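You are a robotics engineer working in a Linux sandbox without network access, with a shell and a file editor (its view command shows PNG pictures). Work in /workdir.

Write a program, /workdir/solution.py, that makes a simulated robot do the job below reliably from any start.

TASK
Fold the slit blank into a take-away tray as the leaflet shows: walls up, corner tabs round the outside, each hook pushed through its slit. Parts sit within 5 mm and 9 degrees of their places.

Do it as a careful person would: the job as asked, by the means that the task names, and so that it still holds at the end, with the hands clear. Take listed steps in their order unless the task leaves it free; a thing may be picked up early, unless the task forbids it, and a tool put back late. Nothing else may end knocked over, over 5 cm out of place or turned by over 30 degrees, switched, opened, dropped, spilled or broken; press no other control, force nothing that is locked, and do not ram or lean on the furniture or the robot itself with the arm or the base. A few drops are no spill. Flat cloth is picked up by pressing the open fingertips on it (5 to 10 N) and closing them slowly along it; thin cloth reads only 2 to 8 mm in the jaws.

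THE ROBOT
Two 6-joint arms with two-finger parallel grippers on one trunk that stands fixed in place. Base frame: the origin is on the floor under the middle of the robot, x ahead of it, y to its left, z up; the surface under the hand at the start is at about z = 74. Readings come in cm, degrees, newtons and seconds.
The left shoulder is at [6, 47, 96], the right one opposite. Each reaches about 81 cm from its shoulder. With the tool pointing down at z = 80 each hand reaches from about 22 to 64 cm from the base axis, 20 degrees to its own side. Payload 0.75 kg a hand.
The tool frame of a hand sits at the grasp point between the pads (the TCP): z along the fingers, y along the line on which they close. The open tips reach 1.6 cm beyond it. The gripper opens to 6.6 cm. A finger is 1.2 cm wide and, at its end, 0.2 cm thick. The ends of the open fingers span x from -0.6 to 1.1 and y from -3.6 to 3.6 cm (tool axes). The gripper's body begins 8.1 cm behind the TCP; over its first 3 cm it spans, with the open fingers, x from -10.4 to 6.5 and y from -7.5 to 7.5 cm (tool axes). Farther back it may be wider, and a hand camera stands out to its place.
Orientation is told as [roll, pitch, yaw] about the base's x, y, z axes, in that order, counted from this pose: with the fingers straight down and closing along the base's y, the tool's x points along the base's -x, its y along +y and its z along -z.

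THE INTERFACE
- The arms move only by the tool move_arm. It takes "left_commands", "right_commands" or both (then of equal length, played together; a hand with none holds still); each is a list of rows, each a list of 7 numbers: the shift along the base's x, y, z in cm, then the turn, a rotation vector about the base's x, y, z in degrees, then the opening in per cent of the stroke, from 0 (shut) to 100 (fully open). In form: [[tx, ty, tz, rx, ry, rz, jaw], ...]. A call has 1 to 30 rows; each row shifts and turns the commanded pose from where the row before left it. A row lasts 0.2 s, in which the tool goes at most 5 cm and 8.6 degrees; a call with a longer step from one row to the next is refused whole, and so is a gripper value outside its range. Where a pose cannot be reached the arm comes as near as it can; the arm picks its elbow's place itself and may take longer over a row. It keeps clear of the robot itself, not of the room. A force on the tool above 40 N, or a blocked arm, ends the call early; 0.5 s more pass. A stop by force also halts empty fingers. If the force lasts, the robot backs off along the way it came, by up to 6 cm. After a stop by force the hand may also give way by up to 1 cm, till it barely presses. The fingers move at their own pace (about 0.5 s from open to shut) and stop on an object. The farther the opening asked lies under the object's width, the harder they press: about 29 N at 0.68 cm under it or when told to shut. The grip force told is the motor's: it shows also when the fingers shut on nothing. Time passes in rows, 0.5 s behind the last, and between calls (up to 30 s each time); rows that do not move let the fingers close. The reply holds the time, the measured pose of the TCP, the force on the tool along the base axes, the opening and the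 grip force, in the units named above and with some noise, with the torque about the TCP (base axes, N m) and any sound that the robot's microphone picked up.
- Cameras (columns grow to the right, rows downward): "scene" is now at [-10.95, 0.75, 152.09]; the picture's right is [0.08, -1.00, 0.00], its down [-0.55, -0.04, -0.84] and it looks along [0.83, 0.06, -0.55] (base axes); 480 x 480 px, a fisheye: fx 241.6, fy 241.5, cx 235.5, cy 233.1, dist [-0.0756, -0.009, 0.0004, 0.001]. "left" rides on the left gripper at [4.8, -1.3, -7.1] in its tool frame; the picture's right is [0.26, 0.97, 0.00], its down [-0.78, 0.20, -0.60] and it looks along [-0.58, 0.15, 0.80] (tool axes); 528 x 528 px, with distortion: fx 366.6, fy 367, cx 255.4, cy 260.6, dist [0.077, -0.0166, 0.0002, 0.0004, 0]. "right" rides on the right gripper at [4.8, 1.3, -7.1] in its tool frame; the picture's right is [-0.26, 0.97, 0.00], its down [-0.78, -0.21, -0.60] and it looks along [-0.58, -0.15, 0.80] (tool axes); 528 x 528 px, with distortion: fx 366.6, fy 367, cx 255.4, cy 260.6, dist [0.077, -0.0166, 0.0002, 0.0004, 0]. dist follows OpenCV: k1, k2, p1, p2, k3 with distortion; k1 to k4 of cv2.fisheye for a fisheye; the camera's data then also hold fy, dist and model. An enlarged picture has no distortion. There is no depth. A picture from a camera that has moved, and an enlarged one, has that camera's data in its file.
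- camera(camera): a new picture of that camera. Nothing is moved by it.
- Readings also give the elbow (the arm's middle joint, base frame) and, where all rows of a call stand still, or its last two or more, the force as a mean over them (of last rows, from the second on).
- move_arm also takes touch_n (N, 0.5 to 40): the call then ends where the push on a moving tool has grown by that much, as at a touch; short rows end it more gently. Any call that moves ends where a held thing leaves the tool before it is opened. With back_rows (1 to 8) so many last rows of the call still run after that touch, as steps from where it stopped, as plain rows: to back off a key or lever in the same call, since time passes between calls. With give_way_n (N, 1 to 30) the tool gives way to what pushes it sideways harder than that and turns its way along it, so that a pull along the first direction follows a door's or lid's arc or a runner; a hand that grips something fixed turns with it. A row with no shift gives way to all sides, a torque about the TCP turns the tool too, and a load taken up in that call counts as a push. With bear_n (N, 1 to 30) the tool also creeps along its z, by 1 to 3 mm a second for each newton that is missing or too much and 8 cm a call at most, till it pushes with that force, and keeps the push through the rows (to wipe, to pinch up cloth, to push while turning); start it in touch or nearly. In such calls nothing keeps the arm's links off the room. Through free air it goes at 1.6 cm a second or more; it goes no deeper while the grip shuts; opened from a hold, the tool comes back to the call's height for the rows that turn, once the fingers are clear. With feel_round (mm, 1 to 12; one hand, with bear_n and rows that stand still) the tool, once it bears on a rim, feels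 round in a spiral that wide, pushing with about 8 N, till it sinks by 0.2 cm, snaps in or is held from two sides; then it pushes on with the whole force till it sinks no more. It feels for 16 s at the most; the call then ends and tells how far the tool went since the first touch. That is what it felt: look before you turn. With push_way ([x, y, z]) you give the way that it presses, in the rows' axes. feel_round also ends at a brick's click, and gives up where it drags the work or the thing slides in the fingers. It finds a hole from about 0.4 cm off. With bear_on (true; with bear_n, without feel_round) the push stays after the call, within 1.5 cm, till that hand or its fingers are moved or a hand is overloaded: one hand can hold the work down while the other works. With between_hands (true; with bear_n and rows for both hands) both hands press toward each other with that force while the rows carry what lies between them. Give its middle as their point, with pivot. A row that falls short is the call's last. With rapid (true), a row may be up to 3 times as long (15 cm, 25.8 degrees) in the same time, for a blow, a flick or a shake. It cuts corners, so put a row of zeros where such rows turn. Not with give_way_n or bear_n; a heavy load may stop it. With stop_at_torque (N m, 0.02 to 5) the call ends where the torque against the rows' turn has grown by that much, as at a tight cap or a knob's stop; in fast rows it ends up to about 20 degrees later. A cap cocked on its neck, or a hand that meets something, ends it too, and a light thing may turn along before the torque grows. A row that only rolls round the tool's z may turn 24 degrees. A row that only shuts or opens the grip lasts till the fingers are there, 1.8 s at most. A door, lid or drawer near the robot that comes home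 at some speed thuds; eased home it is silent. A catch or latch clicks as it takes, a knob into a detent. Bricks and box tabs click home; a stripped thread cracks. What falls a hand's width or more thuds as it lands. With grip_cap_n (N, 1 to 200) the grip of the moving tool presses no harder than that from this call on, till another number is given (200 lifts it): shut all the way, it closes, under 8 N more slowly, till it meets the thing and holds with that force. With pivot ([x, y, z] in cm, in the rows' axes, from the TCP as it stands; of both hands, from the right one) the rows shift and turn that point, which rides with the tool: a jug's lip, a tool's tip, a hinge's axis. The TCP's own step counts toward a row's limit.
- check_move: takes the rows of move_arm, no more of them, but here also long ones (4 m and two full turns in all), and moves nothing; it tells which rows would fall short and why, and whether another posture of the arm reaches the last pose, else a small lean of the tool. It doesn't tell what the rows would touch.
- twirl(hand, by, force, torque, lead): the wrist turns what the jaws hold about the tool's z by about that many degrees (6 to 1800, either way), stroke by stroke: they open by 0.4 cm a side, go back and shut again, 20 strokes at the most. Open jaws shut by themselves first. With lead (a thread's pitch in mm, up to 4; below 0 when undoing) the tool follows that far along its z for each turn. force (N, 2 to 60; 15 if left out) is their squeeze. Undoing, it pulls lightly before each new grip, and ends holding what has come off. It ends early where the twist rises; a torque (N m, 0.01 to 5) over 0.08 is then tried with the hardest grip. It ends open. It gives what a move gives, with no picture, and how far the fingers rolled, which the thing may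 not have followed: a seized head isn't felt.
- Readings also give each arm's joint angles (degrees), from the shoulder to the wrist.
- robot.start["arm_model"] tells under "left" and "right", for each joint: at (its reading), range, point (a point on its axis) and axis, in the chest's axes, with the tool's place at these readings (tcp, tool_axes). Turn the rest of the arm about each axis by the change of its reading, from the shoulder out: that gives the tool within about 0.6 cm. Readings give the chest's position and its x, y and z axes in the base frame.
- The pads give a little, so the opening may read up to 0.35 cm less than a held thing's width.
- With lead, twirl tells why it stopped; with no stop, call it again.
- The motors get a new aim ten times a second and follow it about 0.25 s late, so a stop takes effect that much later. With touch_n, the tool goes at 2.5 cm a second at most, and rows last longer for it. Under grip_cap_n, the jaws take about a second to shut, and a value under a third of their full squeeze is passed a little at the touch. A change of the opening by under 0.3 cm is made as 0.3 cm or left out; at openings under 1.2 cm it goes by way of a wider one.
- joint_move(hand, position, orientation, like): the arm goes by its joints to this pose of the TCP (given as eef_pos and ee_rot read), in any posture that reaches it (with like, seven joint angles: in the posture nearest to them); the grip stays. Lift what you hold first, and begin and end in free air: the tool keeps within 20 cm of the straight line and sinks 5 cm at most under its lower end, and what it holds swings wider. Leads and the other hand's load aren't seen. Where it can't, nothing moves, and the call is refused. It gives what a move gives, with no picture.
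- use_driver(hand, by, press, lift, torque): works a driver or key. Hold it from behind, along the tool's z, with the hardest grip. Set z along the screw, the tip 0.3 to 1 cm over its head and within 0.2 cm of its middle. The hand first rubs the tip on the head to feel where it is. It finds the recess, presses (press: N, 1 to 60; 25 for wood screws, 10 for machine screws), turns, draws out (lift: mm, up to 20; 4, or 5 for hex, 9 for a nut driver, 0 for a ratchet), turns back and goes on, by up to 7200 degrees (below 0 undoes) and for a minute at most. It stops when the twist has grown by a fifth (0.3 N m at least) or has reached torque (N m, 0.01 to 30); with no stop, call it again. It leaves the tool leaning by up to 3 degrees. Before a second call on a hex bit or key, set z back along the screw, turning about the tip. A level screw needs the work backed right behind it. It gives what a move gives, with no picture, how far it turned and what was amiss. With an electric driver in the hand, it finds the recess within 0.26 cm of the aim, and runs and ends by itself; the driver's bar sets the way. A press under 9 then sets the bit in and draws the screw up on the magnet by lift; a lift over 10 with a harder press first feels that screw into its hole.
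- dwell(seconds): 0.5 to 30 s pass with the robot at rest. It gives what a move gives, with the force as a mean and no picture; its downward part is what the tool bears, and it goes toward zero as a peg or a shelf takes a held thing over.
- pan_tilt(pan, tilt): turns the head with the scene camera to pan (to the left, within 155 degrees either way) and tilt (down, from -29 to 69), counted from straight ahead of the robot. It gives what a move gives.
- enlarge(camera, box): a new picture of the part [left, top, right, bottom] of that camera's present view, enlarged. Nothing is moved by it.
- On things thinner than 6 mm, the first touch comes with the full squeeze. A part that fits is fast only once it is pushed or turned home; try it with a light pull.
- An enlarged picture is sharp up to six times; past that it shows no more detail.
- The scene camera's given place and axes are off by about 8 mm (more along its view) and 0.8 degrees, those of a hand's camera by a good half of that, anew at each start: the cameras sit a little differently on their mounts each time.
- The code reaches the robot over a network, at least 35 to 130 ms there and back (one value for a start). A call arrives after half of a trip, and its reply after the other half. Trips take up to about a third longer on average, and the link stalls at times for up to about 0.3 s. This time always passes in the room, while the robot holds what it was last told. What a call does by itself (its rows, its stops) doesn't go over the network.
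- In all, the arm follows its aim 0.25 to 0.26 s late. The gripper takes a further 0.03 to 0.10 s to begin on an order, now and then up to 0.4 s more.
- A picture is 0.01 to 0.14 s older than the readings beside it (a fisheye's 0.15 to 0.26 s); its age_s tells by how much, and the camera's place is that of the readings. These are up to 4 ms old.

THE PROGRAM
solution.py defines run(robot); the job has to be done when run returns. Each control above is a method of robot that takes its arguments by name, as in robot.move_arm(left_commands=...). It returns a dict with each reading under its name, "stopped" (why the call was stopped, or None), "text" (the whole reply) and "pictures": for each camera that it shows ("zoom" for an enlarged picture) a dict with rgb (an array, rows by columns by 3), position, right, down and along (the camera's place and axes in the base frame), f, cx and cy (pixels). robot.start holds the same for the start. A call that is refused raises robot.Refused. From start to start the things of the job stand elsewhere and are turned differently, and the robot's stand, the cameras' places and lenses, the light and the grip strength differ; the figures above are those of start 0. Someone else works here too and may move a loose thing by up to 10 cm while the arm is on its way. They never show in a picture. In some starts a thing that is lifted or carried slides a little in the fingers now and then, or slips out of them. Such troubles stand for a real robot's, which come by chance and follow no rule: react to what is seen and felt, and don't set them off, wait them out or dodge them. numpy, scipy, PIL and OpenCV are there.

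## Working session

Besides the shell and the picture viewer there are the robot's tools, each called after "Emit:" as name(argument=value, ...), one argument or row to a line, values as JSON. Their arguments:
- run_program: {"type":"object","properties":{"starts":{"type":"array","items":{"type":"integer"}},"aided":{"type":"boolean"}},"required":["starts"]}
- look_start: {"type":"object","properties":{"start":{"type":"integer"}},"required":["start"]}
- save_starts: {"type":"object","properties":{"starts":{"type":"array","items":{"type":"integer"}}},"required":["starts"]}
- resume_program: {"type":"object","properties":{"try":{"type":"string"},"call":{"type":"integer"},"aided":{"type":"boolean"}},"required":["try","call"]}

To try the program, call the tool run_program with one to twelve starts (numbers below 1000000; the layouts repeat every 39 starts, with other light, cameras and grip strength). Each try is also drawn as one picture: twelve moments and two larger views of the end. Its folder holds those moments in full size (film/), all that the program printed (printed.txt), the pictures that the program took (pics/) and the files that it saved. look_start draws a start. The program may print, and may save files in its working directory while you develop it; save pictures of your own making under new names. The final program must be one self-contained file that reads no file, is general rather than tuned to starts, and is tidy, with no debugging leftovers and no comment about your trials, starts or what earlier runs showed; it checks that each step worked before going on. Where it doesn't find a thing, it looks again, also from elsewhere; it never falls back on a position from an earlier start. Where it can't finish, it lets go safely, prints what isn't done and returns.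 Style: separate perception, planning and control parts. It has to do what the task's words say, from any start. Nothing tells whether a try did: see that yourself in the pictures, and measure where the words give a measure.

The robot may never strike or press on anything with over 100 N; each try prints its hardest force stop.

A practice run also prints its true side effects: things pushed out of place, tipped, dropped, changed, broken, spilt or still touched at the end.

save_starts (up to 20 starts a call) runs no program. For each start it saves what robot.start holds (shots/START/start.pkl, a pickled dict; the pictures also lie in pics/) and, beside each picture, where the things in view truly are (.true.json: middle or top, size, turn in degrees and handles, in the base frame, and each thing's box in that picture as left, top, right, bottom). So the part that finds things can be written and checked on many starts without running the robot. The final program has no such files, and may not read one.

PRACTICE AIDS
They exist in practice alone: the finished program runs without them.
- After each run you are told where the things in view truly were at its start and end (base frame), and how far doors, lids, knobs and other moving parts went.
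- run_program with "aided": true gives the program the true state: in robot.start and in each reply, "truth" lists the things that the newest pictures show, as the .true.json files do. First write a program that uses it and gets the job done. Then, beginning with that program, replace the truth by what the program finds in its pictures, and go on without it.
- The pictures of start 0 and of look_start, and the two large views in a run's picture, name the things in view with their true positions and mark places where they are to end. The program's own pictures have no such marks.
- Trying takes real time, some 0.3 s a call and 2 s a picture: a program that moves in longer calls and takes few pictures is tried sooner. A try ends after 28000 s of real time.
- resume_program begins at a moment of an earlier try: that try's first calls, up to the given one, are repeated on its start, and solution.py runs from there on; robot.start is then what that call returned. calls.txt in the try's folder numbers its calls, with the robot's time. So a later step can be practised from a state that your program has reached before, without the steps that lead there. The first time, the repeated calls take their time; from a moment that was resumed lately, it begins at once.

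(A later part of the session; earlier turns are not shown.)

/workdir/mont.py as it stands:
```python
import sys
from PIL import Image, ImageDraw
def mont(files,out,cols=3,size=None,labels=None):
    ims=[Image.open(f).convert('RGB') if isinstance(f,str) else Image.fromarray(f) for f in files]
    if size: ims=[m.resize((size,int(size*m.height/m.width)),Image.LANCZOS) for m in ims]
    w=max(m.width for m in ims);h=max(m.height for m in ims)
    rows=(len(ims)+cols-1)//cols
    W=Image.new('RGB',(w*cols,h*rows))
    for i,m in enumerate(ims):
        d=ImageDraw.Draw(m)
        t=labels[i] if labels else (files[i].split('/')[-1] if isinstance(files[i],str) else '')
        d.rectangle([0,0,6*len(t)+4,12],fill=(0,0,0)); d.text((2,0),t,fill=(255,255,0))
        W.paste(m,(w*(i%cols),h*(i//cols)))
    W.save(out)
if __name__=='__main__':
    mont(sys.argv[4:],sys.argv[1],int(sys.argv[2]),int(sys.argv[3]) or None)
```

```bash
cd /workdir; cat src/e_ctrl.py
```

```text
# ---------------------------------------------------------------- control

class Trouble(Exception):
    """A step could not be done."""


class Arm:
    """One arm's readings and command, with the sag and the play that lie between the two."""
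    SAG = vec(0, 1.19, 1.2, 4, 4, 4)                    # degrees per metre of lever
    PLAY = vec(0.16, 0.25, 0.39, 0.16, 0.16, 0.12)      # degrees, without load
    PLAY_BY_LOAD = vec(0, 0.65, 0, 0, 0, 0)             # degrees per metre of lever
    STIFFNESS = vec(1.1, 4.2, 4.2, 3.0, 3.0, 3.0)       # N m per degree
    STILL = vec(0.04, 0.06, 0.06, 0.05, 0.05, 0.1)      # degrees: a smaller step is left out

    def __init__(self, start, hand):
        self.hand, self.kinematics = hand, Kinematics(start, hand)
        self.joints = np.delete(start[hand + "_joint angles"], 2)
        self.read(start)
        self.goal = self.joints.copy()
        self.aim = self.joints + self.SAG * self.levers(self.joints) + vec(0, 0.27, 0, 0, 0, 0)
        self.heading, self.load = np.zeros(6), np.zeros(6)
        self.jaw = 100.0

    def read(self, reply):
        self.pose = read_pose(reply, self.hand)
        told = np.delete(reply[self.hand + "_joint angles"], 2)
        solved = self.kinematics.solve(self.pose, told)
        self.joints = told if solved is None or np.abs(solved - told).max() > 1.5 else solved
        self.opening = reply[self.hand + "_opening"]
        self.force = np.array(reply[self.hand + "_wrist_force"])

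    def levers(self, joints):
        """The levers (m) at which the weights of the upper arm, the forearm and the hand hang on each joint."""
        T, points, axes = self.kinematics.chain(joints)
        rise = [np.cross(axes, p - points)[:, 2] / 100 for p in (points[2], points[3], T[:3, 3])]
        return rise[0] * (np.arange(6) < 2) + rise[1] * (np.arange(6) < 3) + 0.5 * rise[2]

    def load_for(self, force, point):
        """By how much the aims must lie beyond the joints for this point of the tool to push with this force."""
        T, points, axes = self.kinematics.chain(self.joints)
        return np.cross(axes, apply(T, point) - points) @ force / 100 / self.STIFFNESS

    def aims_for(self, path, load, free):
        """Joint aims that lead the joints through these angles in spite of their sag and play."""
        aims, at = [], self.joints if free else self.goal
        loaded = (np.abs(load) > 0.5 * self.PLAY) & (np.arange(6) != 1)
        growing = np.abs(load) > np.abs(self.load) + 0.2 * self.PLAY
        self.heading = np.where(loaded & growing, np.sign(load), self.heading)
        for k, joints in enumerate(path):
            against = loaded & ((joints - at) * load < 0) & (self.heading * load > 0)
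            moving = np.abs(joints - at) > np.where(against, 0.6 * self.PLAY, self.STILL)
            self.heading = np.where(moving, np.sign(joints - at), self.heading)
            at = np.where(moving, joints, at)
            levers = self.levers(at)
            aims.append(at + self.SAG * levers + self.heading * (self.PLAY + self.PLAY_BY_LOAD * np.abs(levers))
                        + self.load + (load - self.load) * (k + 1) / len(path))
        self.load, self.goal = load, at
        return aims

    def aim_at(self, joints, load, heading):
        levers = self.levers(joints)
        self.goal, self.load, self.heading = joints, load, heading
        return joints + self.SAG * levers + heading * (self.PLAY + self.PLAY_BY_LOAD * np.abs(levers)) + load

    def learn(self, before, gain=0.5):
        """After a move that nothing held up: where a joint came to rest tells where its aim truly lies."""
        moved = np.abs(self.joints - before) > 2 * self.STILL
        short = (self.goal - self.joints) * self.heading > 0
        self.aim = self.aim + gain * np.clip(self.joints - self.goal, -1, 1) * (moved | short)


class Rig:
    """Moves the hands to true poses, as far as the belief knows the readings' errors."""

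    def __init__(self, robot):
        self.robot = robot
        self.arms = {hand: Arm(robot.start, hand) for hand in HANDS}
        self.belief = Belief({hand: arm.kinematics for hand, arm in self.arms.items()})
        self.reply = robot.start
        self.sounds = []

    def tool(self, hand):
        return self.belief.tool(hand, self.arms[hand].joints)

    def joints_for(self, hand, T, near=None):
        arm = self.arms[hand]
        joints = arm.kinematics.solve(T, arm.joints if near is None else near)
        if joints is None:
            raise Trouble("the %s hand cannot reach" % hand)
        return joints - self.belief.x[self.belief.ERRORS[hand]]

    def take(self, reply):
        self.reply = reply
        for arm in self.arms.values():
            arm.read(reply)
        return reply

    def rows(self, hand, aims, jaws):
        arm = self.arms[hand]
        poses = [arm.kinematics.forward(q) for q in [arm.aim] + aims]
        return [[*map(float, difference(b, a)), float(jaw)] for a, b, jaw in zip(poses, poses[1:], jaws)]

    def split(self, aims, jaws):
        """The same aims with others put in where a step is too long for one row."""
        steps = np.array([[max(np.linalg.norm(row[:3]) / 4.0, np.linalg.norm(row[3:6]) / 7.5)
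                           for row in self.rows(hand, aims[hand], jaws[hand])] for hand in aims])
        counts = np.maximum(1, np.ceil(steps.max(axis=0))).astype(int)
        finer = {hand: [a + (b - a) * (k + 1) / n for a, b, n in zip([self.arms[hand].aim] + path, path, counts)
                        for k in range(n)] for hand, path in aims.items()}
        return finer, {hand: list(np.repeat(jaws[hand], counts)) for hand in aims}

    def send(self, aims, jaws, **options):
        """Plays joint aims (lists of equal length by hand); tells whether they ran to their end."""
        aims, jaws = self.split(aims, jaws)
        count = len(next(iter(aims.values())))
        for first in range(0, count, 30):
            part = slice(first, first + 30)
            commands = {hand + "_commands": self.rows(hand, aims[hand][part], jaws[hand][part]) for hand in aims}
            reply = self.take(self.robot.move_arm(**commands, **options))
            cut = bool(reply["stopped"]) or "out of reach" in reply["text"]
            for hand in aims:
                arm = self.arms[hand]
                arm.aim, arm.jaw = aims[hand][part][-1], jaws[hand][part][-1]
                if cut:
                    arm.aim, arm.goal, arm.load = arm.joints.copy(), arm.joints.copy(), np.zeros(6)
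            if cut:
                print("CUT", reply["stopped"], [l for l in reply["text"].split("\n") if "reach" in l])
                return False
        return True

    def follow(self, hand, poses, opening=None, speed=2.5, spin=6.0, free=True, force=(0, 0, 0), point=TIP, **options):
        """Leads the tool through these poses, at most so many cm and degrees a row."""
        arm = self.arms[hand]
        at, path = self.tool(hand) if free else self.belief.tool(hand, arm.goal), []
        for T in poses:
            d = difference(T, at)
            count = int(max(1, np.ceil(np.linalg.norm(d[:3]) / speed), np.ceil(np.linalg.norm(d[3:]) / spin)))
            for k in range(1, count + 1):
                path.append(self.joints_for(hand, between(at, T, k / count), path[-1] if path else None))
            at = T
        jaw = arm.jaw if opening is None else np.clip(100 * opening / STROKE, 0, 100)
        before = arm.joints
        done = self.send({hand: arm.aims_for(path, arm.load_for(force, point), free)}, {hand: [jaw] * len(path)}, **options)
        if done and free:
            arm.learn(before)
        return done

    def settle(self, hand, T, within=0.08, tries=5, **options):
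        for _ in range(tries):
            self.follow(hand, [T], **options)
            miss = apply(self.tool(hand), TIP) - apply(T, TIP)
            if np.linalg.norm(miss) < within:
                break
        return miss

    def lean(self, hand, force, point=TIP, driving=(1,), travel=0.0, rows=3, **options):
        """Pushes with this force from where the tool is; the driving joints first go on by travel (cm)."""
        arm = self.arms[hand]
        load = arm.load_for(force, point)
        heading = np.sign(load) * np.isin(np.arange(6), driving)
        rate = np.radians(np.abs(load) * arm.STIFFNESS * 100 / np.linalg.norm(force))
        joints = arm.joints + heading * travel / max(1e-6, np.abs(heading) @ rate)
        start, aim = arm.aim, arm.aim_at(joints, load, heading)
        return self.send({hand: [start + (aim - start) * (k + 1) / rows for k in range(rows)]},
                         {hand: [arm.jaw] * rows}, **options)

    def creep(self, hand, point, spots, forces):
        """Leads a point of the tool through these spots by waist and wrist alone, which have little play."""
        arm = self.arms[hand]
        joints, heading, aims = arm.joints.copy(), arm.heading * vec(1, 0, 0, 1, 1, 1), []
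        light = [0, 3, 4, 5]
        for spot, force in zip(spots, forces):
            before = joints.copy()
            for _ in range(2):
                T, points, axes = arm.kinematics.chain(joints + self.belief.x[self.belief.ERRORS[hand]])
                J = np.radians(np.cross(axes, apply(T, point) - points))[light]
                joints[light] += np.linalg.lstsq(np.vstack([J.T, 0.002 * axes[light].T]),
                                                 np.r_[spot - apply(T, point), 0, 0, 0], rcond=None)[0]
            load = arm.load_for(force, point)
            heading = np.where(np.abs(joints - before) > 0.02, np.sign(joints - before), heading)
            heading[0] = np.sign(load[0]) if abs(load[0]) > arm.PLAY[0] else heading[0]
            aims.append(arm.aim_at(joints.copy(), load, heading))
        return self.send({hand: aims}, {hand: [arm.jaw] * len(aims)})

    def shift(self, hand, step, count=1, **options):
        """Shifts the command itself, without regard to play: for pressing and letting up."""
        arm = self.arms[hand]
        T = arm.kinematics.forward(arm.aim)
        aims = [arm.kinematics.solve(nudged(T, np.r_[np.asarray(step) * k / count, 0, 0, 0]), arm.aim)
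                for k in range(1, count + 1)]
        return self.send({hand: aims}, {hand: [arm.jaw] * count}, **options)

    def grip(self, hand, opening, **options):
        arm = self.arms[hand]
        return self.send({hand: [arm.aim]}, {hand: [float(np.clip(100 * opening / STROKE, 0, 100))]}, **options)

    def rest(self, seconds=0.5):
        self.take(self.robot.dwell(seconds=seconds))
```

```bash
cd /workdir; cat exp_common.py e8.py; cat build.sh v.sh
```

```text
import pickle,re
from PIL import Image, ImageDraw
np.set_printoptions(precision=2,suppress=True,linewidth=200)
def overlay(fit):
    im=fit.picture.rgb.copy()
    if not hasattr(fit,'uv'): return im
    for u,h,c,l in zip(fit.uv,fit.hit,fit.on_card,fit.lit):
        col=((0,255,255) if c else (0,255,0)) if h else ((255,0,0) if l else (120,120,120))
        cv2.circle(im,(int(u[0]*16),int(u[1]*16)),14,col,-1,cv2.LINE_AA,4)
    return im
def true_things(truth):
    return {t['name'][16:]:t for t in truth if t['name'].startswith('slit')}
def flap_of(name,t,B):
    p=apply(inverse(B),t['pivot']);sx,sy=int(np.sign(p[0])),int(np.sign(p[1]))
    return ('end',sx) if 'end wall' in name else ('side',sy) if 'side wall' in name else ('tab',sx,sy) if 'tab' in name else ('hook',sx,sy)
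NAMES={}
for sx,a in((1,'right'),(-1,'left')):
    NAMES[a+' end wall']=('end',sx)
    for sy,b in((1,'back'),(-1,'front')):
        NAMES[b+' side wall']=('side',sy);NAMES[f'{b} {a} corner tab']=('tab',sx,sy);NAMES[f'{b} {a} hook']=('hook',sx,sy)
SHORT={f:f[0][0].upper()+''.join('+' if k>0 else '-' for k in f[1:]) for f in FLAPS}
class Counted:
    def __init__(s,r): s.r=r;s.n=0;s.start=r.start;s.Refused=r.Refused
    def __getattr__(s,k):
        f=getattr(s.r,k)
        def g(**a):
            s.n+=1;r=f(**a)
            for l in r.get('text','').split('\n'):
                if re.search('sound|click|thud|crack|heard',l,re.I): print('SOUND',s.n,l)
            return r
        return g
class Lab(Rig):
    def __init__(s,robot,start=None):
        super().__init__(Counted(robot));s.n=0;s.true={};s.place=None;s.log=[]
    def check(s,tag=''):
        d={k:v for k,v in s.__dict__.items() if k not in('robot','belief','arms','scene','reply')}
        d['B']={k:v for k,v in s.belief.__dict__.items() if k!='kinematics'}
        d['A']={h:{k:v for k,v in a.__dict__.items() if k!='kinematics'} for h,a in s.arms.items()}
        d['start']={k:v for k,v in s.robot.start.items() if k!='pictures'}
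        pickle.dump(d,open(f'ck{s.robot.n}.pkl','wb'));print('== checkpoint',tag,s.robot.n)
    @classmethod
    def resume(c,robot,run,n):
        import glob
        d=pickle.load(open(glob.glob(f'/workdir/runs/{run}*/ck{n}.pkl')[0],'rb'))
        R=Counted(robot);R.start=d.pop('start');s=c(R);s.robot.n=n
        s.belief.__dict__.update(d.pop('B'))
        for h,a in d.pop('A').items(): s.arms[h].__dict__.update(a)
        s.__dict__.update(d);s.n=0;return s
    def send(s,aims,jaws,**o):
        d=super().send(aims,jaws,**o)
        for h in aims:
            a=s.arms[h];s.log.append((h,d,a.aim.copy(),a.joints.copy(),a.force.copy(),np.array(s.reply[h+'_torque'])))
        return d
    def setup(s):
        st=s.robot.start
        for h in HANDS:
            p=Picture(st['pictures'][h]);s.belief.mounts[h]=find_camera_mount(p,inverse(read_pose(st,h))@p.pose,6.6)
        b=true_things(st['truth'])[''];yaw=b['yaw']-180*(b['yaw']>0)
        s.belief.forget(s.belief.PLACE,[*b['centre'][:2],74,0,0,yaw],[.05,.05,.02,.02,.02,.4])
        s.moved={h:s.arms[h].joints for h in HANDS}
    def note(s,r):
        T=true_things(r.get('truth',[]))
        if '' in T: s.place=(T['']['centre'],T['']['yaw'],T['']['tilt'])
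        new={NAMES[k]:t['now'] for k,t in T.items() if k};s.true.update(new);s.new=new
    def tt(s): return ' '.join(f'{SHORT[f]}={a:.0f}' for f,a in s.new.items() if abs(a)>.5)+' '+str(s.place)
    def save(s,im,t):
        im=Image.fromarray(im);d=ImageDraw.Draw(im);d.rectangle([0,12,6*len(t)+4,24],fill=(0,0,0));d.text((2,12),t,fill=(255,255,0));im.save(f'v{s.n:03d}.png');s.n+=1
    def look(s,h,tag='',fit=True,use_truth=True):
        r=s.robot.camera(camera=h);s.note(r);B=s.belief;p=Picture(r['pictures'][h]);q=s.arms[h].joints
        if not fit:
            tag and print(tag,s.tt());s.save(p.rgb,tag+' '+s.tt());return
        if use_truth:
            for f,a in s.new.items(): B.forget([B.index(f)],a,.5)
        d=np.abs(q-s.moved[h]).max();s.moved[h]=q
        Ji=np.linalg.inv(s.arms[h].kinematics.jacobian(q));k=min(1,.15+d/40);e=B.ERRORS[h]
        B.P[np.ix_(e,e)]+=Ji@np.diag((k*vec(.3,.3,.3,1,1,1))**2)@Ji.T
        T0=s.tool(h);F=EdgeFit(B,p,h,q).run()
        if F.count>40 and F.share>.5: F.accept()
        print(tag,h,F.count,'%.2f'%F.share,'corr',difference(s.tool(h),T0),'tip',s.tipb(h),s.tt())
        s.save(overlay(F),tag+' '+s.tt());return F
    def spy(s,P,tag='',half=22):
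        if not hasattr(s,'scene'): s.scene=Picture(s.robot.camera(camera='scene')['pictures']['scene'])
        u,v=s.scene.pixels(apply(inverse(s.scene.pose),[P]))[0]
        r=s.robot.enlarge(camera='scene',box=[int(u-half),int(v-half),int(u+half),int(v+half)]);s.note(r)
        print(tag,s.tt());s.save(r['pictures']['zoom']['rgb'],tag+' '+s.tt())
    def tipb(s,h,y=0): return apply(inverse(s.belief.blank())@s.tool(h),TIP+vec(0,y,0))
    def at(s,p,z,y,point=TIP):
        """tool pose in blank frame: point at p, tool z and y as given"""
        z=unit(z);y=unit(np.asarray(y,float)-z*np.dot(y,z));R=np.column_stack([np.cross(y,z),y,z])
        return s.belief.blank()@pose(R,np.asarray(p,float)-R@point)
    def dump(s,name='state.pkl'):
        B=s.belief
        pickle.dump(dict(x=B.x,P=B.P,mounts=B.mounts,arms={h:{k:v for k,v in a.__dict__.items() if k!='kinematics'} for h,a in s.arms.items()},moved=s.moved,log=s.log),open(name,'wb'))
S=lambda a:np.sin(np.radians(a));C=lambda a:np.cos(np.radians(a))
def press(L,h,force=17,step=.3,show=True):
    for k in range(12):
        L.shift(h,(0,0,-step),2)
        if L.arms[h].force[2]>force: break
    if show: print('press',k,L.tipb(h),L.arms[h].force)
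class Scoop:
    """crease point c (blank frame), outward direction o, radius r"""
    def __init__(s,L,h,c,o,r,tilt,show=False):
        s.L,s.h,s.c,s.o,s.r,s.a,s.show=L,h,vec(*c),vec(*o),r,tilt,show
        s.side=np.cross(UP,s.o);s.z=-S(tilt)*s.o-C(tilt)*UP
        s.sg=1 if h=='right' else -1
        s.y=-s.sg*s.o;s.pt=TIP+vec(0,-s.sg*3.3,0);s.arm=L.arms[h]
    def T(s,d,z,v=0): return s.L.at(s.c+d*s.o+z*UP+v*s.side,s.z,s.y,s.pt)
    def tip(s):
        p=apply(inverse(s.L.belief.blank())@s.L.tool(s.h),s.pt)-s.c
        return vec(p@s.o,p[2],p@s.side)
    def F(s,fd,fz): return s.L.belief.blank()[:3,:3]@(fd*s.o+fz*UP)
    def st(s,t):
        if s.show: print('   ',t,s.tip(),s.L.belief.blank()[:3,:3].T@s.arm.force)
    def go(s,d,z,v=0,fd=0,fz=0,**o): s.L.follow(s.h,[s.T(d,z,v)],force=s.F(fd,fz),point=s.pt,**o)
    def approach(s,gap=.3):
        L=s.L
        s.go(s.r+1.5,1.6,opening=6.6);L.rest();L.look(s.h)
        s.go(s.r+gap,.9);s.go(s.r+gap,.8);L.rest();L.look(s.h)
        s.go(s.r+gap,.6);s.go(s.r+gap,.45);s.st('over')
        z=s.tip()[1];low=z
        for k in range(12):
            z-=.12;p=s.tip();s.go(s.r+gap,z,free=False)
            if z<s.tip()[1]-.2 and p[1]-s.tip()[1]<.04: break
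        s.st('down');s.z0=s.tip()[1]
    def engage(s,P):
        for f in (.6,1):
            s.go(s.r+.05,s.z0-.05,0,-P*f,-1,free=False,speed=.1);s.st('push')
        return s.tip()[0]>s.r-.3
    def state(s):
        d,z,v=s.tip();z-=s.z0;d+=s.r-s.r0
        return np.degrees(np.arctan2(z,d)),np.hypot(z,d)
    def lift(s,P,top,step=.15,k=0,keep=False):
        if not keep: s.r0=s.tip()[0];s.t2=0
        A=s.arm
        for i in range(60):
            t,r=s.state()
            if r<s.r-.35 or t>s.t2+np.degrees(.6/s.r): return False
            if t>top: return True
            s.t2=t2=max(s.t2,t+np.degrees(step/s.r));T=k*t;z=s.tip()[1]
            s.go(s.r0-s.r+s.r*C(t2),s.z0+s.r*S(t2),0,-P*C(t)-T*S(t),-P*S(t)+T*C(t),free=False,speed=.1);s.st('lift %.0f/%.0f'%(t,t2))
            miss=s.z0+s.r*S(t2)-s.tip()[1]
            if miss>.04: A.lag[1]-=np.clip(miss*1.3,0,.25)
        return False
def hold(L,h,p,z,y,F=14):
    L.follow(h,[L.at((p[0],p[1],2),z,y)],opening=0)
    L.follow(h,[L.at((p[0],p[1],.6),z,y)])
    L.lean(h,vec(0,0,-3),travel=L.tipb(h)[2]-.16);print('hold',L.tipb(h),L.arms[h].force)
    L.lean(h,vec(0,0,-F))
    print('hold',L.tipb(h),L.arms[h].force)

def touch(L,h,Tf,pt,z=.5,F=7.5,step=.12):
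    """Tf(z) pose; descend until the force reading says so"""
    A=L.arms[h]
    for k in range(20):
        z-=step;L.follow(h,[Tf(z)],free=False,point=pt)
        if A.force[2]>F: break
    return z
def waist(L,h,pt,force,rows=3):
    A=L.arms[h];d=A.load_for(force,pt)[0];a0=A.aim.copy()
    d=A.joints[0]+d+np.sign(d)*A.play[0]-a0[0]
    L.send({h:[a0+np.r_[d*(k+1)/rows,0,0,0,0,0] for k in range(rows)]},{h:[A.jaw]*rows})
def hook_flip(L,h,c,a=25,P=5,rows=4):
    H=('hook',*c);A=L.arms[h]
    s=Scoop(L,h,(18.51*c[0],12.9*c[1],0),(c[0],0,0),1.1,a,show=True)
    tang=unit(np.cross(UP,L.belief.blank()@np.r_[s.c,1][:4] if 0 else apply(L.belief.blank(),s.c)-A.kinematics.shoulder))
    inward=s.F(-1,0);tang*=np.sign(tang@inward);lat=(tang@(L.belief.blank()[:3,:3]@s.side))/(tang@inward)
    print('off tangent',np.degrees(np.arctan(lat)))
    s.go(s.r+1.5,1.6,opening=6.6);L.rest();L.look(h)
    g=.3;v=-lat*g
    s.go(s.r+g,.9,v);s.go(s.r+g,.8,v);L.rest();L.look(h)
    s.go(s.r+g,.6,v);s.go(s.r+g,.45,v);s.st('over')
    touch(L,h,lambda z:s.T(s.r+g,z,v),s.pt,s.tip()[1]);s.st('down')
    waist(L,h,s.pt,tang*(P+1));s.st('preload')
    for w in (5.6,4.6,3.6,2.6,0):
        L.send({h:[A.aim]},{h:[100*w/6.6]});s.st('close %.1f'%w);L.look(h,'c%.1f'%w,fit=False)
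    s.go(0,2.5,free=False);s.go(2.6,2,opening=6.6);L.rest();L.look(h,'after')
    return s
def hook_flat(L,h,c,a=23):
    s=Scoop(L,h,(18.51*c[0],12.9*c[1],0),(c[0],0,0),1.1,a,show=True);s.pt=TIP
    s.go(2.2,1.2,opening=0);s.go(1.8,.6);s.go(1.6,.35);s.st('ready')
    for d,z in ((1,.35),(.55,.45),(.3,.8),(-.1,.85),(-.5,.75)):
        s.go(d,z,speed=.3);s.st('%.2f %.2f'%(d,z));L.look(h,'%.2f %.2f'%(d,z),fit=False)
    touch(L,h,lambda z:s.T(-.55,z),s.pt,.7,F=10,step=.15);s.st('pressed');L.look(h,'pressed',fit=False)
    s.go(-.3,1.6,free=False);s.go(1.5,2.2);s.go(2.6,2.2,opening=6.6);s.pt=TIP+vec(0,-s.sg*3.3,0);s.go(2.6,2);L.rest();L.look(h,'after')

class Hinge:
    """work at a crease: frame from belief; tilt a (outward lean), cam side, finger point"""
    def __init__(s,L,h,flap,along=0,cam=1,show=True):
        s.L,s.h,s.flap,s.along,s.cam,s.show=L,h,flap,along,cam,show;s.arm=L.arms[h];s.p=PANELS[flap];s.parent=None
    def frame(s):
        p=s.p;F=s.L.belief.frames()[p.parent] if s.parent is None else s.L.belief.blank()@s.parent
        return F@pose(np.column_stack([p.outward,-p.axis,UP]),p.crease-p.axis*s.along-vec(0,0,CARD/2))
    def pt(s,w): return TIP+vec(0,s.cam*w/2,0)
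    def T(s,d,z,a,w,v=0):
        y=s.cam*vec(C(a),0,-S(a));zt=vec(-S(a),0,-C(a));R=np.column_stack([np.cross(y,zt),y,zt])
        return s.frame()@pose(R,vec(d,v,z)-R@s.pt(w))
    def tip(s,w=None):
        p=apply(inverse(s.frame())@s.L.tool(s.h),s.pt(s.arm.opening if w is None else w));return p[[0,2,1]]
    def st(s,t):
        if s.show: print('   ',t,s.tip(),'w %.2f'%s.arm.opening,s.frame()[:3,:3].T@s.arm.force,s.L.reply[s.h+'_gripper_force'])
    def go(s,d,z,a,w,v=0,fd=0,fz=0,jaw=None,**o):
        return s.L.follow(s.h,[s.T(d,z,a,w,v)],opening=w if jaw is None else jaw,force=s.frame()[:3,:3]@vec(fd,0,fz),point=s.pt(w),**o)
    def arc(s,r,t0,t1,a,w,**o):
        n=int(abs(t1-t0)/8)+1
        return s.L.follow(s.h,[s.T(r*C(t),.08+r*S(t),a,w) for t in np.linspace(t0,t1,n+1)[1:]],**o)
def wall_lift(L,h,flap,along,cam,a=30,top=30,P=5,far=True,k=.2):
    s=Hinge(L,h,flap,along,cam);r=3.79;w=6.59;A=s.arm
    if far: s.go(r+1.5,6,a,w)
    s.go(r+1.5,1.6,a,w);L.rest();L.look(h)
    s.go(r+.45,.9,a,w);L.rest();L.look(h)
    s.go(r+.45,.4,a,w);s.st('over');pt=s.pt(w)
    L.lean(h,vec(0,0,-3),pt,travel=s.tip()[1]-.05);s.st('down')
    F=s.frame();R=F[:3,:3];tang=unit(np.cross(UP,F[:3,3]+r*R[:,0]-A.kinematics.shoulder));c=-tang@R[:,0];tang*=np.sign(c);c=abs(c)
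    print('    off',np.degrees(np.arccos(c)))
    L.lean(h,tang*(P*c+2)-3*UP,pt,driving=(0,1),travel=0,rows=1) if 0 else None
    load=A.load_for(tang*(P*c+2),pt)[0];lever=abs(load)*1.1*100/(P*c+2)
    a0=A.aim.copy();d=A.joints[0]+load+np.sign(load)*(.16+np.degrees((s.tip()[0]-r)/c/lever))-a0[0]
    L.send({h:[a0+np.r_[d*(i+1)/4,0,0,0,0,0] for i in range(4)]},{h:[A.jaw]*4});s.st('push')
    d0,z0,v0=s.tip(w)
    t0=0
    for t1 in (10,20,top):
        ts=np.linspace(t0,t1,4)[1:] if t0 else np.r_[0,np.linspace(0,t1,4)[1:]]
        d,z,v=s.tip(w);rr=np.hypot(d-d0+r,z-z0);t=np.degrees(np.arctan2(z-z0,d-d0+r))
        if rr<r-.5: break
        ts=np.linspace(t,t1,5)
        L.creep(h,pt,[apply(F,(d0-r+rr*C(t),v,z0+rr*S(t))) for t in ts],[R@(P*vec(-C(t),0,-S(t))+min(2,t*k)*vec(-S(t),0,C(t))) for t in ts]);t0=t1
        s.st('lift %d'%t1);L.look(h,'lift',fit=False)
    return s
def unhold(L,h):
    T=L.tool(h);L.follow(h,[pose(T[:3,:3],T[:3,3]+vec(0,0,1.5))],free=False,speed=.5);L.follow(h,[pose(T[:3,:3],T[:3,3]+vec(0,0,7))],opening=6.6)
def run(robot):
    L=Lab(robot);L.setup()
    L.robot.pan_tilt(pan=0,tilt=55)
    z=(-S(35),0,-C(35))
    L.follow('right',[L.at((13,3,9),z,(0,1,0))]);L.rest();L.look('right')
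    hold(L,'right',(-9,2),z,(0,1,0),16)
    L.belief.loosen([0,1,5],[.1,.1,.5]);L.check('held')
    s=wall_lift(L,'left',('side',1),11,1)
    s.go(5,3,30,6.6,free=False);L.rest();L.look('left','after');L.check('lifted')
    s.go(5,7,30,6.6)
    s=wall_lift(L,'left',('end',-1),-2,1)
    s.go(5,3,30,6.6,free=False);L.rest();L.look('left','after');L.check('lifted')
#!/bin/bash
# usage: build.sh experiment.py
cat src/[a-z]_*.py > lib.py
cat lib.py "$@" > solution.py
#!/bin/bash
# usage: v.sh rundir cols size [first last]
d=$(ls -d runs/$1* | tail -1); f=$(ls $d/v*.png | sed -n "${4:-1},${5:-999}p"); python3 mont.py m0.png $2 $3 $f
```

```bash
cd /workdir; cat src/c_cam.py src/d_fit.py
```

```text
# ---------------------------------------------------------------- perception: pictures

class Picture:
    def __init__(self, data):
        self.rgb = np.asarray(data["rgb"])
        self.size = self.rgb.shape[0]
        u, _, v = np.linalg.svd(np.column_stack([data["right"], data["down"], data["along"]]))
        self.pose = pose(u @ v, data["position"])
        self.focal = vec(data["f"], data.get("fy", data["f"]))
        self.centre = vec(data["cx"], data["cy"])
        self.model, self.dist = data.get("model"), data.get("dist")
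        smooth = cv2.GaussianBlur(self.rgb.astype(np.float32), (0, 0), 0.7)
        self.grey = smooth.mean(axis=2)
        self.brown = (smooth[..., 0] - smooth[..., 2]) / (smooth.sum(axis=2) + 40)

    def pixels(self, X):
        """Pixels of points given in the camera's frame; points outside its cone land far off."""
        depth = np.maximum(X[:, 2], 1e-3)
        x = X[:, :2] / depth[:, None]
        r = np.linalg.norm(x, axis=1) + 1e-9
        d = self.dist
        if self.model == "fisheye":
            a = np.arctan(r)
            x = x * (a * (1 + d[0] * a**2 + d[1] * a**4 + d[2] * a**6 + d[3] * a**8) / r)[:, None]
        elif self.model is not None:
            a, b, r2 = x[:, 0], x[:, 1], np.minimum(r, 1.5)**2
            k = 1 + d[0] * r2 + d[1] * r2**2 + d[4] * r2**3
            x = np.c_[a * k + 2 * d[2] * a * b + d[3] * (r2 + 2 * a * a),
                      b * k + d[2] * (r2 + 2 * b * b) + 2 * d[3] * a * b]
        return np.clip(x * self.focal + self.centre, -1e4, 1e4)

    def inside(self, uv, border=4):
        return ((uv > border) & (uv < self.size - 1 - border)).all(axis=-1)


def sample(image, uv):
    return map_coordinates(image, [uv[..., 1], uv[..., 0]], order=1, mode="nearest")


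def best_step(score, offsets):
    """Sub-pixel place and height of each row's highest value."""
    k = np.clip(score.argmax(axis=1), 1, score.shape[1] - 2)
    rows = np.arange(len(k))
    a, b, c = score[rows, k - 1], score[rows, k], score[rows, k + 1]
    shift = np.clip(0.5 * (a - c) / np.minimum(a - 2 * b + c, -1e-9), -1, 1)
    return offsets[k] + shift * (offsets[1] - offsets[0]), b


def steps_along(image, uv, normal, reach):
    """How much the image falls along each normal, at every half pixel within reach."""
    offsets = np.arange(-np.ceil(reach) - 1, np.ceil(reach) + 1.01, 0.5)
    profile = sample(image, uv[:, None] + offsets[None, :, None] * normal[:, None])
    return profile[:, :-4] - profile[:, 4:], offsets[2:-2]


def finger_outline(opening):
    """Points and tangents of both fingertips' outline as the hand's camera sees it (tool frame)."""
    points, tangents = [], []
    for side in (1, -1):
        y = opening / 2 - 0.025
        outer = vec(TIP[0] + TIP_HALF_WIDTH, side * (y + TIP_THICKNESS), TIP[2])
        near = vec(TIP[0] + TIP_HALF_WIDTH, side * y, TIP[2])
        far = vec(TIP[0] - TIP_HALF_WIDTH, side * y, TIP[2])
        for a, b, shares in ((outer + 2.5 * vec(0.2, side * 0.433, -1), outer, np.linspace(0.04, 0.96, 16)),
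                             (near, far, np.linspace(0.12, 0.88, 10)),
                             (far, far + 3 * vec(-0.35, side * 0.094, -1), np.linspace(0.04, 0.96, 16))):
            points.append(a + shares[:, None] * (b - a))
            tangents.append(np.tile(unit(b - a) * side, (len(shares), 1)))
    return np.vstack(points), np.vstack(tangents)


def find_camera_mount(picture, mount, opening):
    """The hand camera's true place on the tool, from the outline of its open fingers; None if unseen."""
    points, tangents = finger_outline(opening)

    def seen(step, at=points):
        return picture.pixels(apply(inverse(nudged(mount, step)), at))

    def normals(step):
        along = seen(step, points + 0.01 * tangents) - seen(step)
        return np.c_[-along[:, 1], along[:, 0]] / np.linalg.norm(along, axis=1)[:, None]

    dark = np.minimum(cv2.GaussianBlur(picture.grey, (0, 0), 2), 90)
    normal = normals(np.zeros(6))

    def contrast(step):
        uv = seen(step)
        return (sample(dark, uv + 4 * normal) - sample(dark, uv - 4 * normal)).mean()

    R = mount[:3, :3]
    across = np.arange(-1.6, 1.61, 0.12)
    step = max((np.r_[R @ vec(x, y, z), 0, 0, 0] for z in np.arange(-1.5, 1.51, 0.5) for x in across for y in across),
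               key=contrast)
    prior = np.diag(1 / vec(0.5, 0.5, 0.5, 0.3, 0.3, 0.3)**2) * 0.25
    for reach in (12, 8, 5, 3, 3):
        uv, normal = seen(step), normals(step)
        offset, height = best_step(*steps_along(-picture.grey, uv, normal, reach))
        J = np.column_stack([((seen(step + 0.01 * e) - uv) * normal).sum(axis=1) / 0.01 for e in np.eye(6)])
        change = np.zeros(6)
        for _ in range(5):
            weight = (height > 10) / (1 + ((offset - J @ change) / (reach / 5))**2)
            change = np.linalg.solve((J.T * weight) @ J + prior, (J.T * weight) @ offset - prior @ step)
        step = step + change
    matched = ((height > 10) & (np.abs(offset) < 1)).reshape(2, -1).mean(axis=1)
    return nudged(mount, step) if matched.min() > 0.7 else None


# ---------------------------------------------------------------- perception: the blank's edges

class Outline:
    """Points on the blank's cut edges, and which of them a camera can see."""

    def __init__(self):
        points, normals, owner, weight = [], [], [], []
        for index, panel in enumerate(PANELS.values()):
            for a, b in panel.cut:
                length = np.linalg.norm(b - a)
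                count = int(max(3, length / (0.16 if length < 3.5 else 0.4)))
                margin = min(0.25, 0.13 / length)
                for share in np.linspace(margin, 1 - margin, count):
                    points.append([*(a + share * (b - a)), CARD / 2])
                    normals.append([(b - a)[1] / length, -(b - a)[0] / length, 0])
                    owner.append(index)
        self.points, self.normals, self.owner = np.array(points), np.array(normals), np.array(owner)

    def placed(self, frames, points, owner):
        T = np.array(list(frames.values()))[owner]
        return np.einsum("nij,nj->ni", T[:, :3, :3], points) + T[:, :3, 3]

    def turned(self, frames, vectors, owner):
        return np.einsum("nij,nj->ni", np.array(list(frames.values()))[owner, :3, :3], vectors)

    @staticmethod
    def first_hit(frames, eye, targets, skip):
        """For rays from the eye through the targets: the nearest panel hit, and at what share of the way."""
        nearest, which = np.full(len(targets), np.inf), np.full(len(targets), -1)
        for index, (name, panel) in enumerate(PANELS.items()):
            back = inverse(frames[name])
            start = apply(back, eye)
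            ray = apply(back, targets) - start
            share = (CARD / 2 - start[2]) / np.where(np.abs(ray[:, 2]) < 1e-9, 1e-9, ray[:, 2])
            spot = start[:2] + share[:, None] * ray[:, :2]
            crossings = np.zeros(len(targets), int)
            for ring in panel.rings:
                a, b = ring[:, None], np.roll(ring, -1, axis=0)[:, None]
                spans = (a[..., 1] > spot[:, 1]) != (b[..., 1] > spot[:, 1])
                rise = np.where(spans, b[..., 1] - a[..., 1], 1)
                crossings += (spans & (spot[:, 0] < a[..., 0] + (spot[:, 1] - a[..., 1]) / rise
                                       * (b[..., 0] - a[..., 0]))).sum(axis=0)
            hit = (crossings % 2 == 1) & (share > 0) & (share < nearest) & (skip != index)
            nearest[hit], which[hit] = share[hit], index
        return nearest, which


OUTLINE = Outline()


class Belief:
    """What is known of the blank (pose, crease angles) and of the errors in the robot's readings.

    One Gaussian over all of it; each picture narrows it by fitting the blank's cut edges.
    """
    PLACE, ANGLES = np.arange(0, 6), np.arange(6, 18)
    ERRORS = {"left": np.arange(18, 24), "right": np.arange(24, 30), "scene": np.arange(30, 36)}
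    JOINT_DOUBT = vec(0.6, 0.8, 0.8, 1.5, 1.5, 2.5)

    def __init__(self, kinematics):
        self.kinematics = kinematics
        self.mounts = {}
        self.x = np.zeros(36)
        self.P = np.diag(np.r_[3, 3, 0.3, 0.02, 0.02, 6, np.full(12, 0.3), self.JOINT_DOUBT, self.JOINT_DOUBT,
                               0.6, 0.6, 0.8, 0.6, 0.6, 0.6]**2)

    def blank(self, x=None):
        x = self.x if x is None else x
        return pose(from_rotvec((x[3], x[4], 0)) @ turn(UP, x[5]), x[:3])

    def index(self, flap):
        return self.ANGLES[FLAPS.index(flap)]

    def angle(self, flap):
        return self.x[self.index(flap)]

    def frames(self, x=None):
        x = self.x if x is None else x
        T = self.blank(x)
        return {name: T @ frame for name, frame in fold(x[self.ANGLES]).items()}

    def tool(self, hand, joints, x=None):
        x = self.x if x is None else x
        return self.kinematics[hand].forward(joints + x[self.ERRORS[hand]])

    def camera(self, source, picture, joints, x=None):
        x = self.x if x is None else x
        if source == "scene":
            return nudged(picture.pose, x[self.ERRORS["scene"]])
        return self.tool(source, joints, x) @ self.mounts[source]

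    def loosen(self, indices, doubt):
        self.P[indices, indices] += np.square(doubt)

    def forget(self, indices, values, doubt):
        self.x[indices] = values
        self.P[indices, :] = 0
        self.P[:, indices] = 0
        self.P[indices, indices] = np.square(doubt)


class EdgeFit:
    """Fits a belief to one picture."""

    def __init__(self, belief, picture, source, joints=None):
        self.belief, self.picture, self.source, self.joints = belief, picture, source, joints
        self.free = np.r_[belief.PLACE, belief.ANGLES, belief.ERRORS[source]]
        self.dark = cv2.dilate((cv2.GaussianBlur(picture.rgb.max(axis=2), (0, 0), 1.5) < 52).astype(np.uint8),
                               np.ones((5, 5), np.uint8)).astype(np.float32)

    def project(self, x, points, owner):
        camera = self.belief.camera(self.source, self.picture, self.joints, x)
        return self.picture.pixels(apply(inverse(camera), OUTLINE.placed(self.belief.frames(x), points, owner)))

    def edges(self, x, border=4):
        """The edge points in view: place on their panels, pixels, pixel normals, and whether card lies behind."""
        frames = self.belief.frames(x)
        camera = self.belief.camera(self.source, self.picture, self.joints, x)
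        eye = camera[:3, 3]
        world = OUTLINE.placed(frames, OUTLINE.points, OUTLINE.owner)
        keep = np.flatnonzero(self.picture.inside(self.picture.pixels(apply(inverse(camera), world)), border))
        world, points, flat, owner = world[keep], OUTLINE.points[keep], OUTLINE.normals[keep], OUTLINE.owner[keep]
        outward = OUTLINE.turned(frames, flat, owner)
        face = OUTLINE.turned(frames, np.tile(UP, (len(keep), 1)), owner)
        tangent = np.cross(face, outward)
        ray = world - eye
        ray /= np.linalg.norm(ray, axis=1)[:, None]
        across = np.cross(tangent, ray)
        length = np.linalg.norm(across, axis=1)
        across *= (np.sign((across * outward).sum(axis=1)) / (length + 1e-9))[:, None]
        rim = np.sign((across * face).sum(axis=1))
        cut_seen = (outward * ray).sum(axis=1) < 0
        points = points + np.outer(rim * np.where(cut_seen, 0.25, 0.5) * CARD, UP)
        world = OUTLINE.placed(frames, points, owner)
        covered = np.zeros(len(keep), bool)
        behind = np.zeros(len(keep), int)
        for offset in (-0.08, 0.1, 0.2):
            share, _ = OUTLINE.first_hit(frames, eye, world + offset * across, owner)
            covered |= share < 0.998
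            behind += np.isfinite(share) & (offset > 0)
        uv = self.picture.pixels(apply(inverse(camera), world))
        along = self.picture.pixels(apply(inverse(camera), world + 0.01 * tangent)) - uv
        out = self.picture.pixels(apply(inverse(camera), world + 0.01 * across)) - uv
        normal = np.c_[-along[:, 1], along[:, 0]] / (np.linalg.norm(along, axis=1)[:, None] + 1e-9)
        normal *= np.sign((normal * out).sum(axis=1))[:, None]
        good = ~covered & (length > 0.3) & (behind != 1)
        return points[good], owner[good], uv[good], normal[good], behind[good] == 2

    def jacobian(self, x, points, owner, uv):
        J = np.zeros((len(uv), 2, len(x)))
        for k in self.free:
            moved = x.copy()
            moved[k] += 0.01
            J[:, :, k] = (self.project(moved, points, owner) - uv) / 0.01
        return J

    def rough(self, x, rng):
        """A search through the belief's range for the state whose outline has card inside and table outside."""
        P = self.belief.P
        points, owner, uv, normal, on_card = self.edges(x, border=-30)
        points, owner, uv, normal = points[~on_card], owner[~on_card], uv[~on_card], normal[~on_card]
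        if len(uv) < 10:
            return x, 4.0
        J = self.jacobian(x, points, owner, uv)
        root = np.linalg.cholesky(P + 1e-10 * np.eye(len(x)))
        _, size, ways = np.linalg.svd((J @ root).reshape(-1, len(x)), full_matrices=False)
        size = size / np.sqrt(len(uv))
        ways = ways[:max(1, int((size > 1.0).sum()))]
        moves = (J @ root @ ways.T).astype(np.float32)
        mean, spread = np.zeros(len(ways)), np.eye(len(ways)) * 1.4
        width = size[0]
        last = self.picture.size - 1
        for _ in range(8):
            blur = float(np.clip(width / 3, 1.5, 8))
            smooth = cv2.GaussianBlur(self.picture.brown, (0, 0), blur)
            lit = cv2.GaussianBlur(self.dark, (0, 0), blur / 2) < 0.2
            gx, gy = (np.pad(-blur * np.gradient(smooth, axis=a)[1:-1, 1:-1], 1) * lit for a in (1, 0))
            tries = mean + rng.standard_normal((700, len(ways))) @ spread.T
            at = np.clip(np.rint(uv[:, :, None] + moves @ tries.T.astype(np.float32)), 0, last).astype(int)
            step = gx[at[:, 1], at[:, 0]] * normal[:, :1] + gy[at[:, 1], at[:, 0]] * normal[:, 1:]
            score = np.clip(step / 0.08, -1, 1).sum(axis=0) - 0.5 * (tries**2).sum(axis=1)
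            best = tries[np.argsort(-score)[:35]]
            mean = best.mean(axis=0)
            spread = np.linalg.cholesky(1.5 * np.atleast_2d(np.cov(best.T)) + 1e-8 * np.eye(len(ways)))
            width = np.sqrt(np.square(moves @ spread).sum() / len(uv))
            if width < 2.5:
                break
        return x + root @ ways.T @ mean, width

    def match(self, uv, normal, on_card, reach):
        """Offset along each normal to the nearest fitting edge, and whether there is one."""
        colour, offsets = steps_along(self.picture.brown, uv, normal, reach)
        shade, _ = steps_along(np.log(self.picture.grey + 10), uv, normal, reach)
        score = np.where(on_card[:, None], np.abs(shade) / 0.07, colour / 0.035)
        near = np.exp(-0.5 * (offsets / reach)**2)
        offset, _ = best_step(np.minimum(score, 3 + 0.3 * score) * near, offsets)
        height = score[np.arange(len(uv)), np.abs(offsets - offset[:, None]).argmin(axis=1)]
        spot = uv + offset[:, None] * normal
        lit = (sample(self.dark, spot) < 0.5) & self.picture.inside(spot)
        return offset, (height > 1) & lit, sample(self.dark, uv) < 0.5

    def run(self, seed=0):
        belief = self.belief
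        x, width = self.rough(belief.x.copy(), np.random.default_rng(seed))
        information = np.linalg.inv(belief.P)
        H = information
        for reach in (np.clip(3 * width, 8, 20), 8, 6, 4, 3, 3):
            points, owner, uv, normal, on_card = self.edges(x)
            if len(uv) < 10:
                self.share, self.count = 0.0, 0
                return self
            offset, found, lit = self.match(uv, normal, on_card, reach)
            J = np.einsum("nik,ni->nk", self.jacobian(x, points, owner, uv), normal)
            trust = found * np.where(on_card, 0.4, 1.0) / 2.0**2
            change = np.zeros(len(x))
            for _ in range(6):
                weight = trust / (1 + ((offset - J @ change) / (reach / 4))**2)
                H = (J.T * weight) @ J + information
                change = np.linalg.solve(H, (J.T * weight) @ offset - information @ (x - belief.x))
            x = x + change
        self.x, self.P = x, np.linalg.inv(H)
        self.owner, self.on_card, self.lit, self.uv = owner, on_card, lit, uv
        self.hit = found & (np.abs(offset - J @ change) < 1.5)
        self.count = int(self.hit.sum())
        self.share = (self.hit & ~on_card).sum() / max(1, (lit & ~on_card).sum())
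        return self

    def accept(self):
        self.belief.x, self.belief.P = self.x, (self.P + self.P.T) / 2
```

```bash
cd /workdir; ls runs; cat runs/028*/printed.txt | head -80; ls start0/pics; cat shots/2/pics/000_scene.true.json 2>/dev/null | head -c 3000
```

```text
003_start0
004_start0
005_start0
006_start1
007_start11
008_start11
009_start11
009_start18
010_start33
011_start33
012_start33
013_start33
014_start33
015_start33
016_start33
017_start33
018_start33
019_start33
020_start33
021_start33
022_start33
023_start33
024_start2
025_start2
026_start2
026_start30
026_start35
027_start2
028_start2
 right 90 1.00 corr [ 0.25 -0.04 -0.21  0.05 -0.92  2.96] tip [13.13  3.21  8.56]  ([35.3, 4.4, 74.1], -80.0, 0)
hold [-8.92  2.15  0.2 ] [-4.  -3.4  6.9]
hold [-8.92  2.17  0.16] [ -6.5 -10.   22.3]
== checkpoint held 8
 left 226 0.95 corr [ 0.04 -0.78 -0.38 -2.84 -0.61  0.67] tip [-10.24  13.22   2.82]  ([35.3, 4.5, 74.1], -80.0, 0)
 left 181 0.93 corr [ 0.04  0.11  0.19  0.21  0.06 -0.08] tip [-11.05  12.23   2.61]  ([35.3, 4.5, 74.1], -80.0, 0)
    over [4.01 0.27 0.18] w 6.61 [-4.25  1.83  3.6 ] 0.1
    down [ 3.99 -0.07  0.25] w 6.59 [-11.75  10.3    6.6 ] 0.1
    off 45.481377798853174
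    push [ 3.89 -0.06  0.22] w 6.61 [1.18 7.   8.6 ] 0.1
    lift 10 [ 2.51  0.63 -0.86] w 6.61 [-7.32  4.68 -0.2 ] 0.1
lift S+=1 ([35.3, 4.5, 74.1], -80.0, 0)
after left 233 0.95 corr [-0.03 -0.   -0.01 -0.01  0.02 -0.05] tip [-10.83  12.93   4.57] S+=1 ([35.3, 4.5, 74.1], -80.0, 0)
== checkpoint lifted 23
 left 166 0.97 corr [ 0.89 -0.44  0.07 -1.04  0.17 -0.45] tip [-16.89   2.61   3.29] S+=1 ([35.4, 4.5, 74.1], -80.0, 0)
 left 166 0.98 corr [ 0.03  0.03 -0.02 -0.01 -0.03  0.02] tip [-16.51   2.01   2.51] S+=1 ([35.4, 4.5, 74.1], -80.0, 0)
    over [ 4.31  0.38 -0.06] w 6.61 [4.32 3.44 5.  ] 0.2
    down [ 4.46 -0.11  0.17] w 6.61 [1.69 0.43 5.7 ] 0.0
    off 49.37474445234533
    push [ 4.11 -0.11  0.44] w 6.59 [ 9.06 -3.42  8.6 ] 0.1
    lift 10 [3.4  0.59 1.13] w 6.61 [-0.43  1.08 -3.4 ] 0.2
lift S+=1 ([35.4, 4.5, 74.1], -80.0, 0)
after left 171 0.90 corr [-0.01 -0.06 -0.04 -0.09  0.03 -0.01] tip [-17.03   1.95   4.7 ] S+=1 ([35.4, 4.5, 74.1], -80.0, 0)
== checkpoint lifted 39
000_left.json
000_left.png
000_right.json
000_right.png
000_scene.json
000_scene.png
{"time_s": 0.0, "things": [{"name": "slit tray blank", "centre": [35.3, 4.4, 74.1], "size": [30.1, 21.8, 0.2], "yaw": -80.0, "tilt": 0, "foot_top_z": [74.0, 74.2], "box": [187, 297, 279, 352]}, {"name": "slit tray blank right end wall", "centre": [38.3, -12.2, 74.1], "handles": [[38.5, -13.3, 74.1]], "moves": "turns", "axis": [-0.98, -0.17, 0.0], "pivot": [38.0, -10.4, 74.1], "now": 0.0, "shut_open": [90.0, 0.0], "box": [262, 295, 288, 343]}, {"name": "slit tray blank front right corner tab", "centre": [25.5, -14.4, 74.1], "moves": "turns", "axis": [-0.98, -0.17, 0.0], "pivot": [25.3, -12.9, 74.1], "now": 0.0, "shut_open": [90.0, 0.0], "box": [275, 342, 287, 352]}, {"name": "slit tray blank left end wall", "centre":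 [32.4, 21.1, 74.1], "handles": [[32.2, 22.2, 74.1]], "moves": "turns", "axis": [0.98, 0.17, 0.0], "pivot": [32.7, 19.3, 74.1], "now": 0.0, "shut_open": [90.0, 0.0], "box": [177, 304, 193, 352]}, {"name": "slit tray blank front side wall", "centre": [22.8, 2.2, 74.1], "moves": "turns", "axis": [-0.17, 0.98, 0.0], "pivot": [24.6, 2.5, 74.1], "now": 0.0, "shut_open": [90.0, 0.0], "box": [190, 343, 279, 354]}, {"name": "slit tray blank back left corner tab", "centre": [45.1, 23.3, 74.1], "moves": "turns", "axis": [0.98, 0.17, 0.0], "pivot": [45.4, 21.8, 74.1], "now": 0.0, "shut_open": [90.0, 0.0]}, {"name": "slit tray blank back right corner tab", "centre": [51.0, -9.9, 74.1], "moves": "turns", "axis": [-0.98, -0.17, 0.0], "pivot": [50.7, -8.4, 74.1], "now": 0.0, "shut_open": [90.0, 0.0]}, {"name": "slit tray blank back left hook", "centre": [44.7, 25.4, 74.1], "moves": "turns", "axis": [0.98, 0.17, 0.0], "pivot": [44.8, 24.9, 74.1], "now": 0.0, "shut_open": [90.0, 0.0]}, {"name": "slit tray blank back right hook", "centre": [51.4, -12.0, 74.1], "moves": "turns", "axis": [-0.98, -0.17, 0.0], "pivot": [51.3, -11.5, 74.1], "now": 0.0, "shut_open": [90.0, 0.0]}, {"name": "slit tray blank back side wall", "centre": [47.9, 6.7, 74.1], "moves": "turns", "axis": [0.17, -0.98, 0.0], "pivot": [46.1, 6.4, 74.1], "now": 0.0, "shut_open": [90.0, 0.0], "box": [188, 289, 264, 306]}, {"name": "tray leaflet", "centre": [72.1, -5.3, 87.3], "size": [42.0, 19.3, 26.5], "yaw": -78.0, "tilt": 0, "foot_top_z": [74.0, 100.5], "box": [205, 200, 303, 277]}]}
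```

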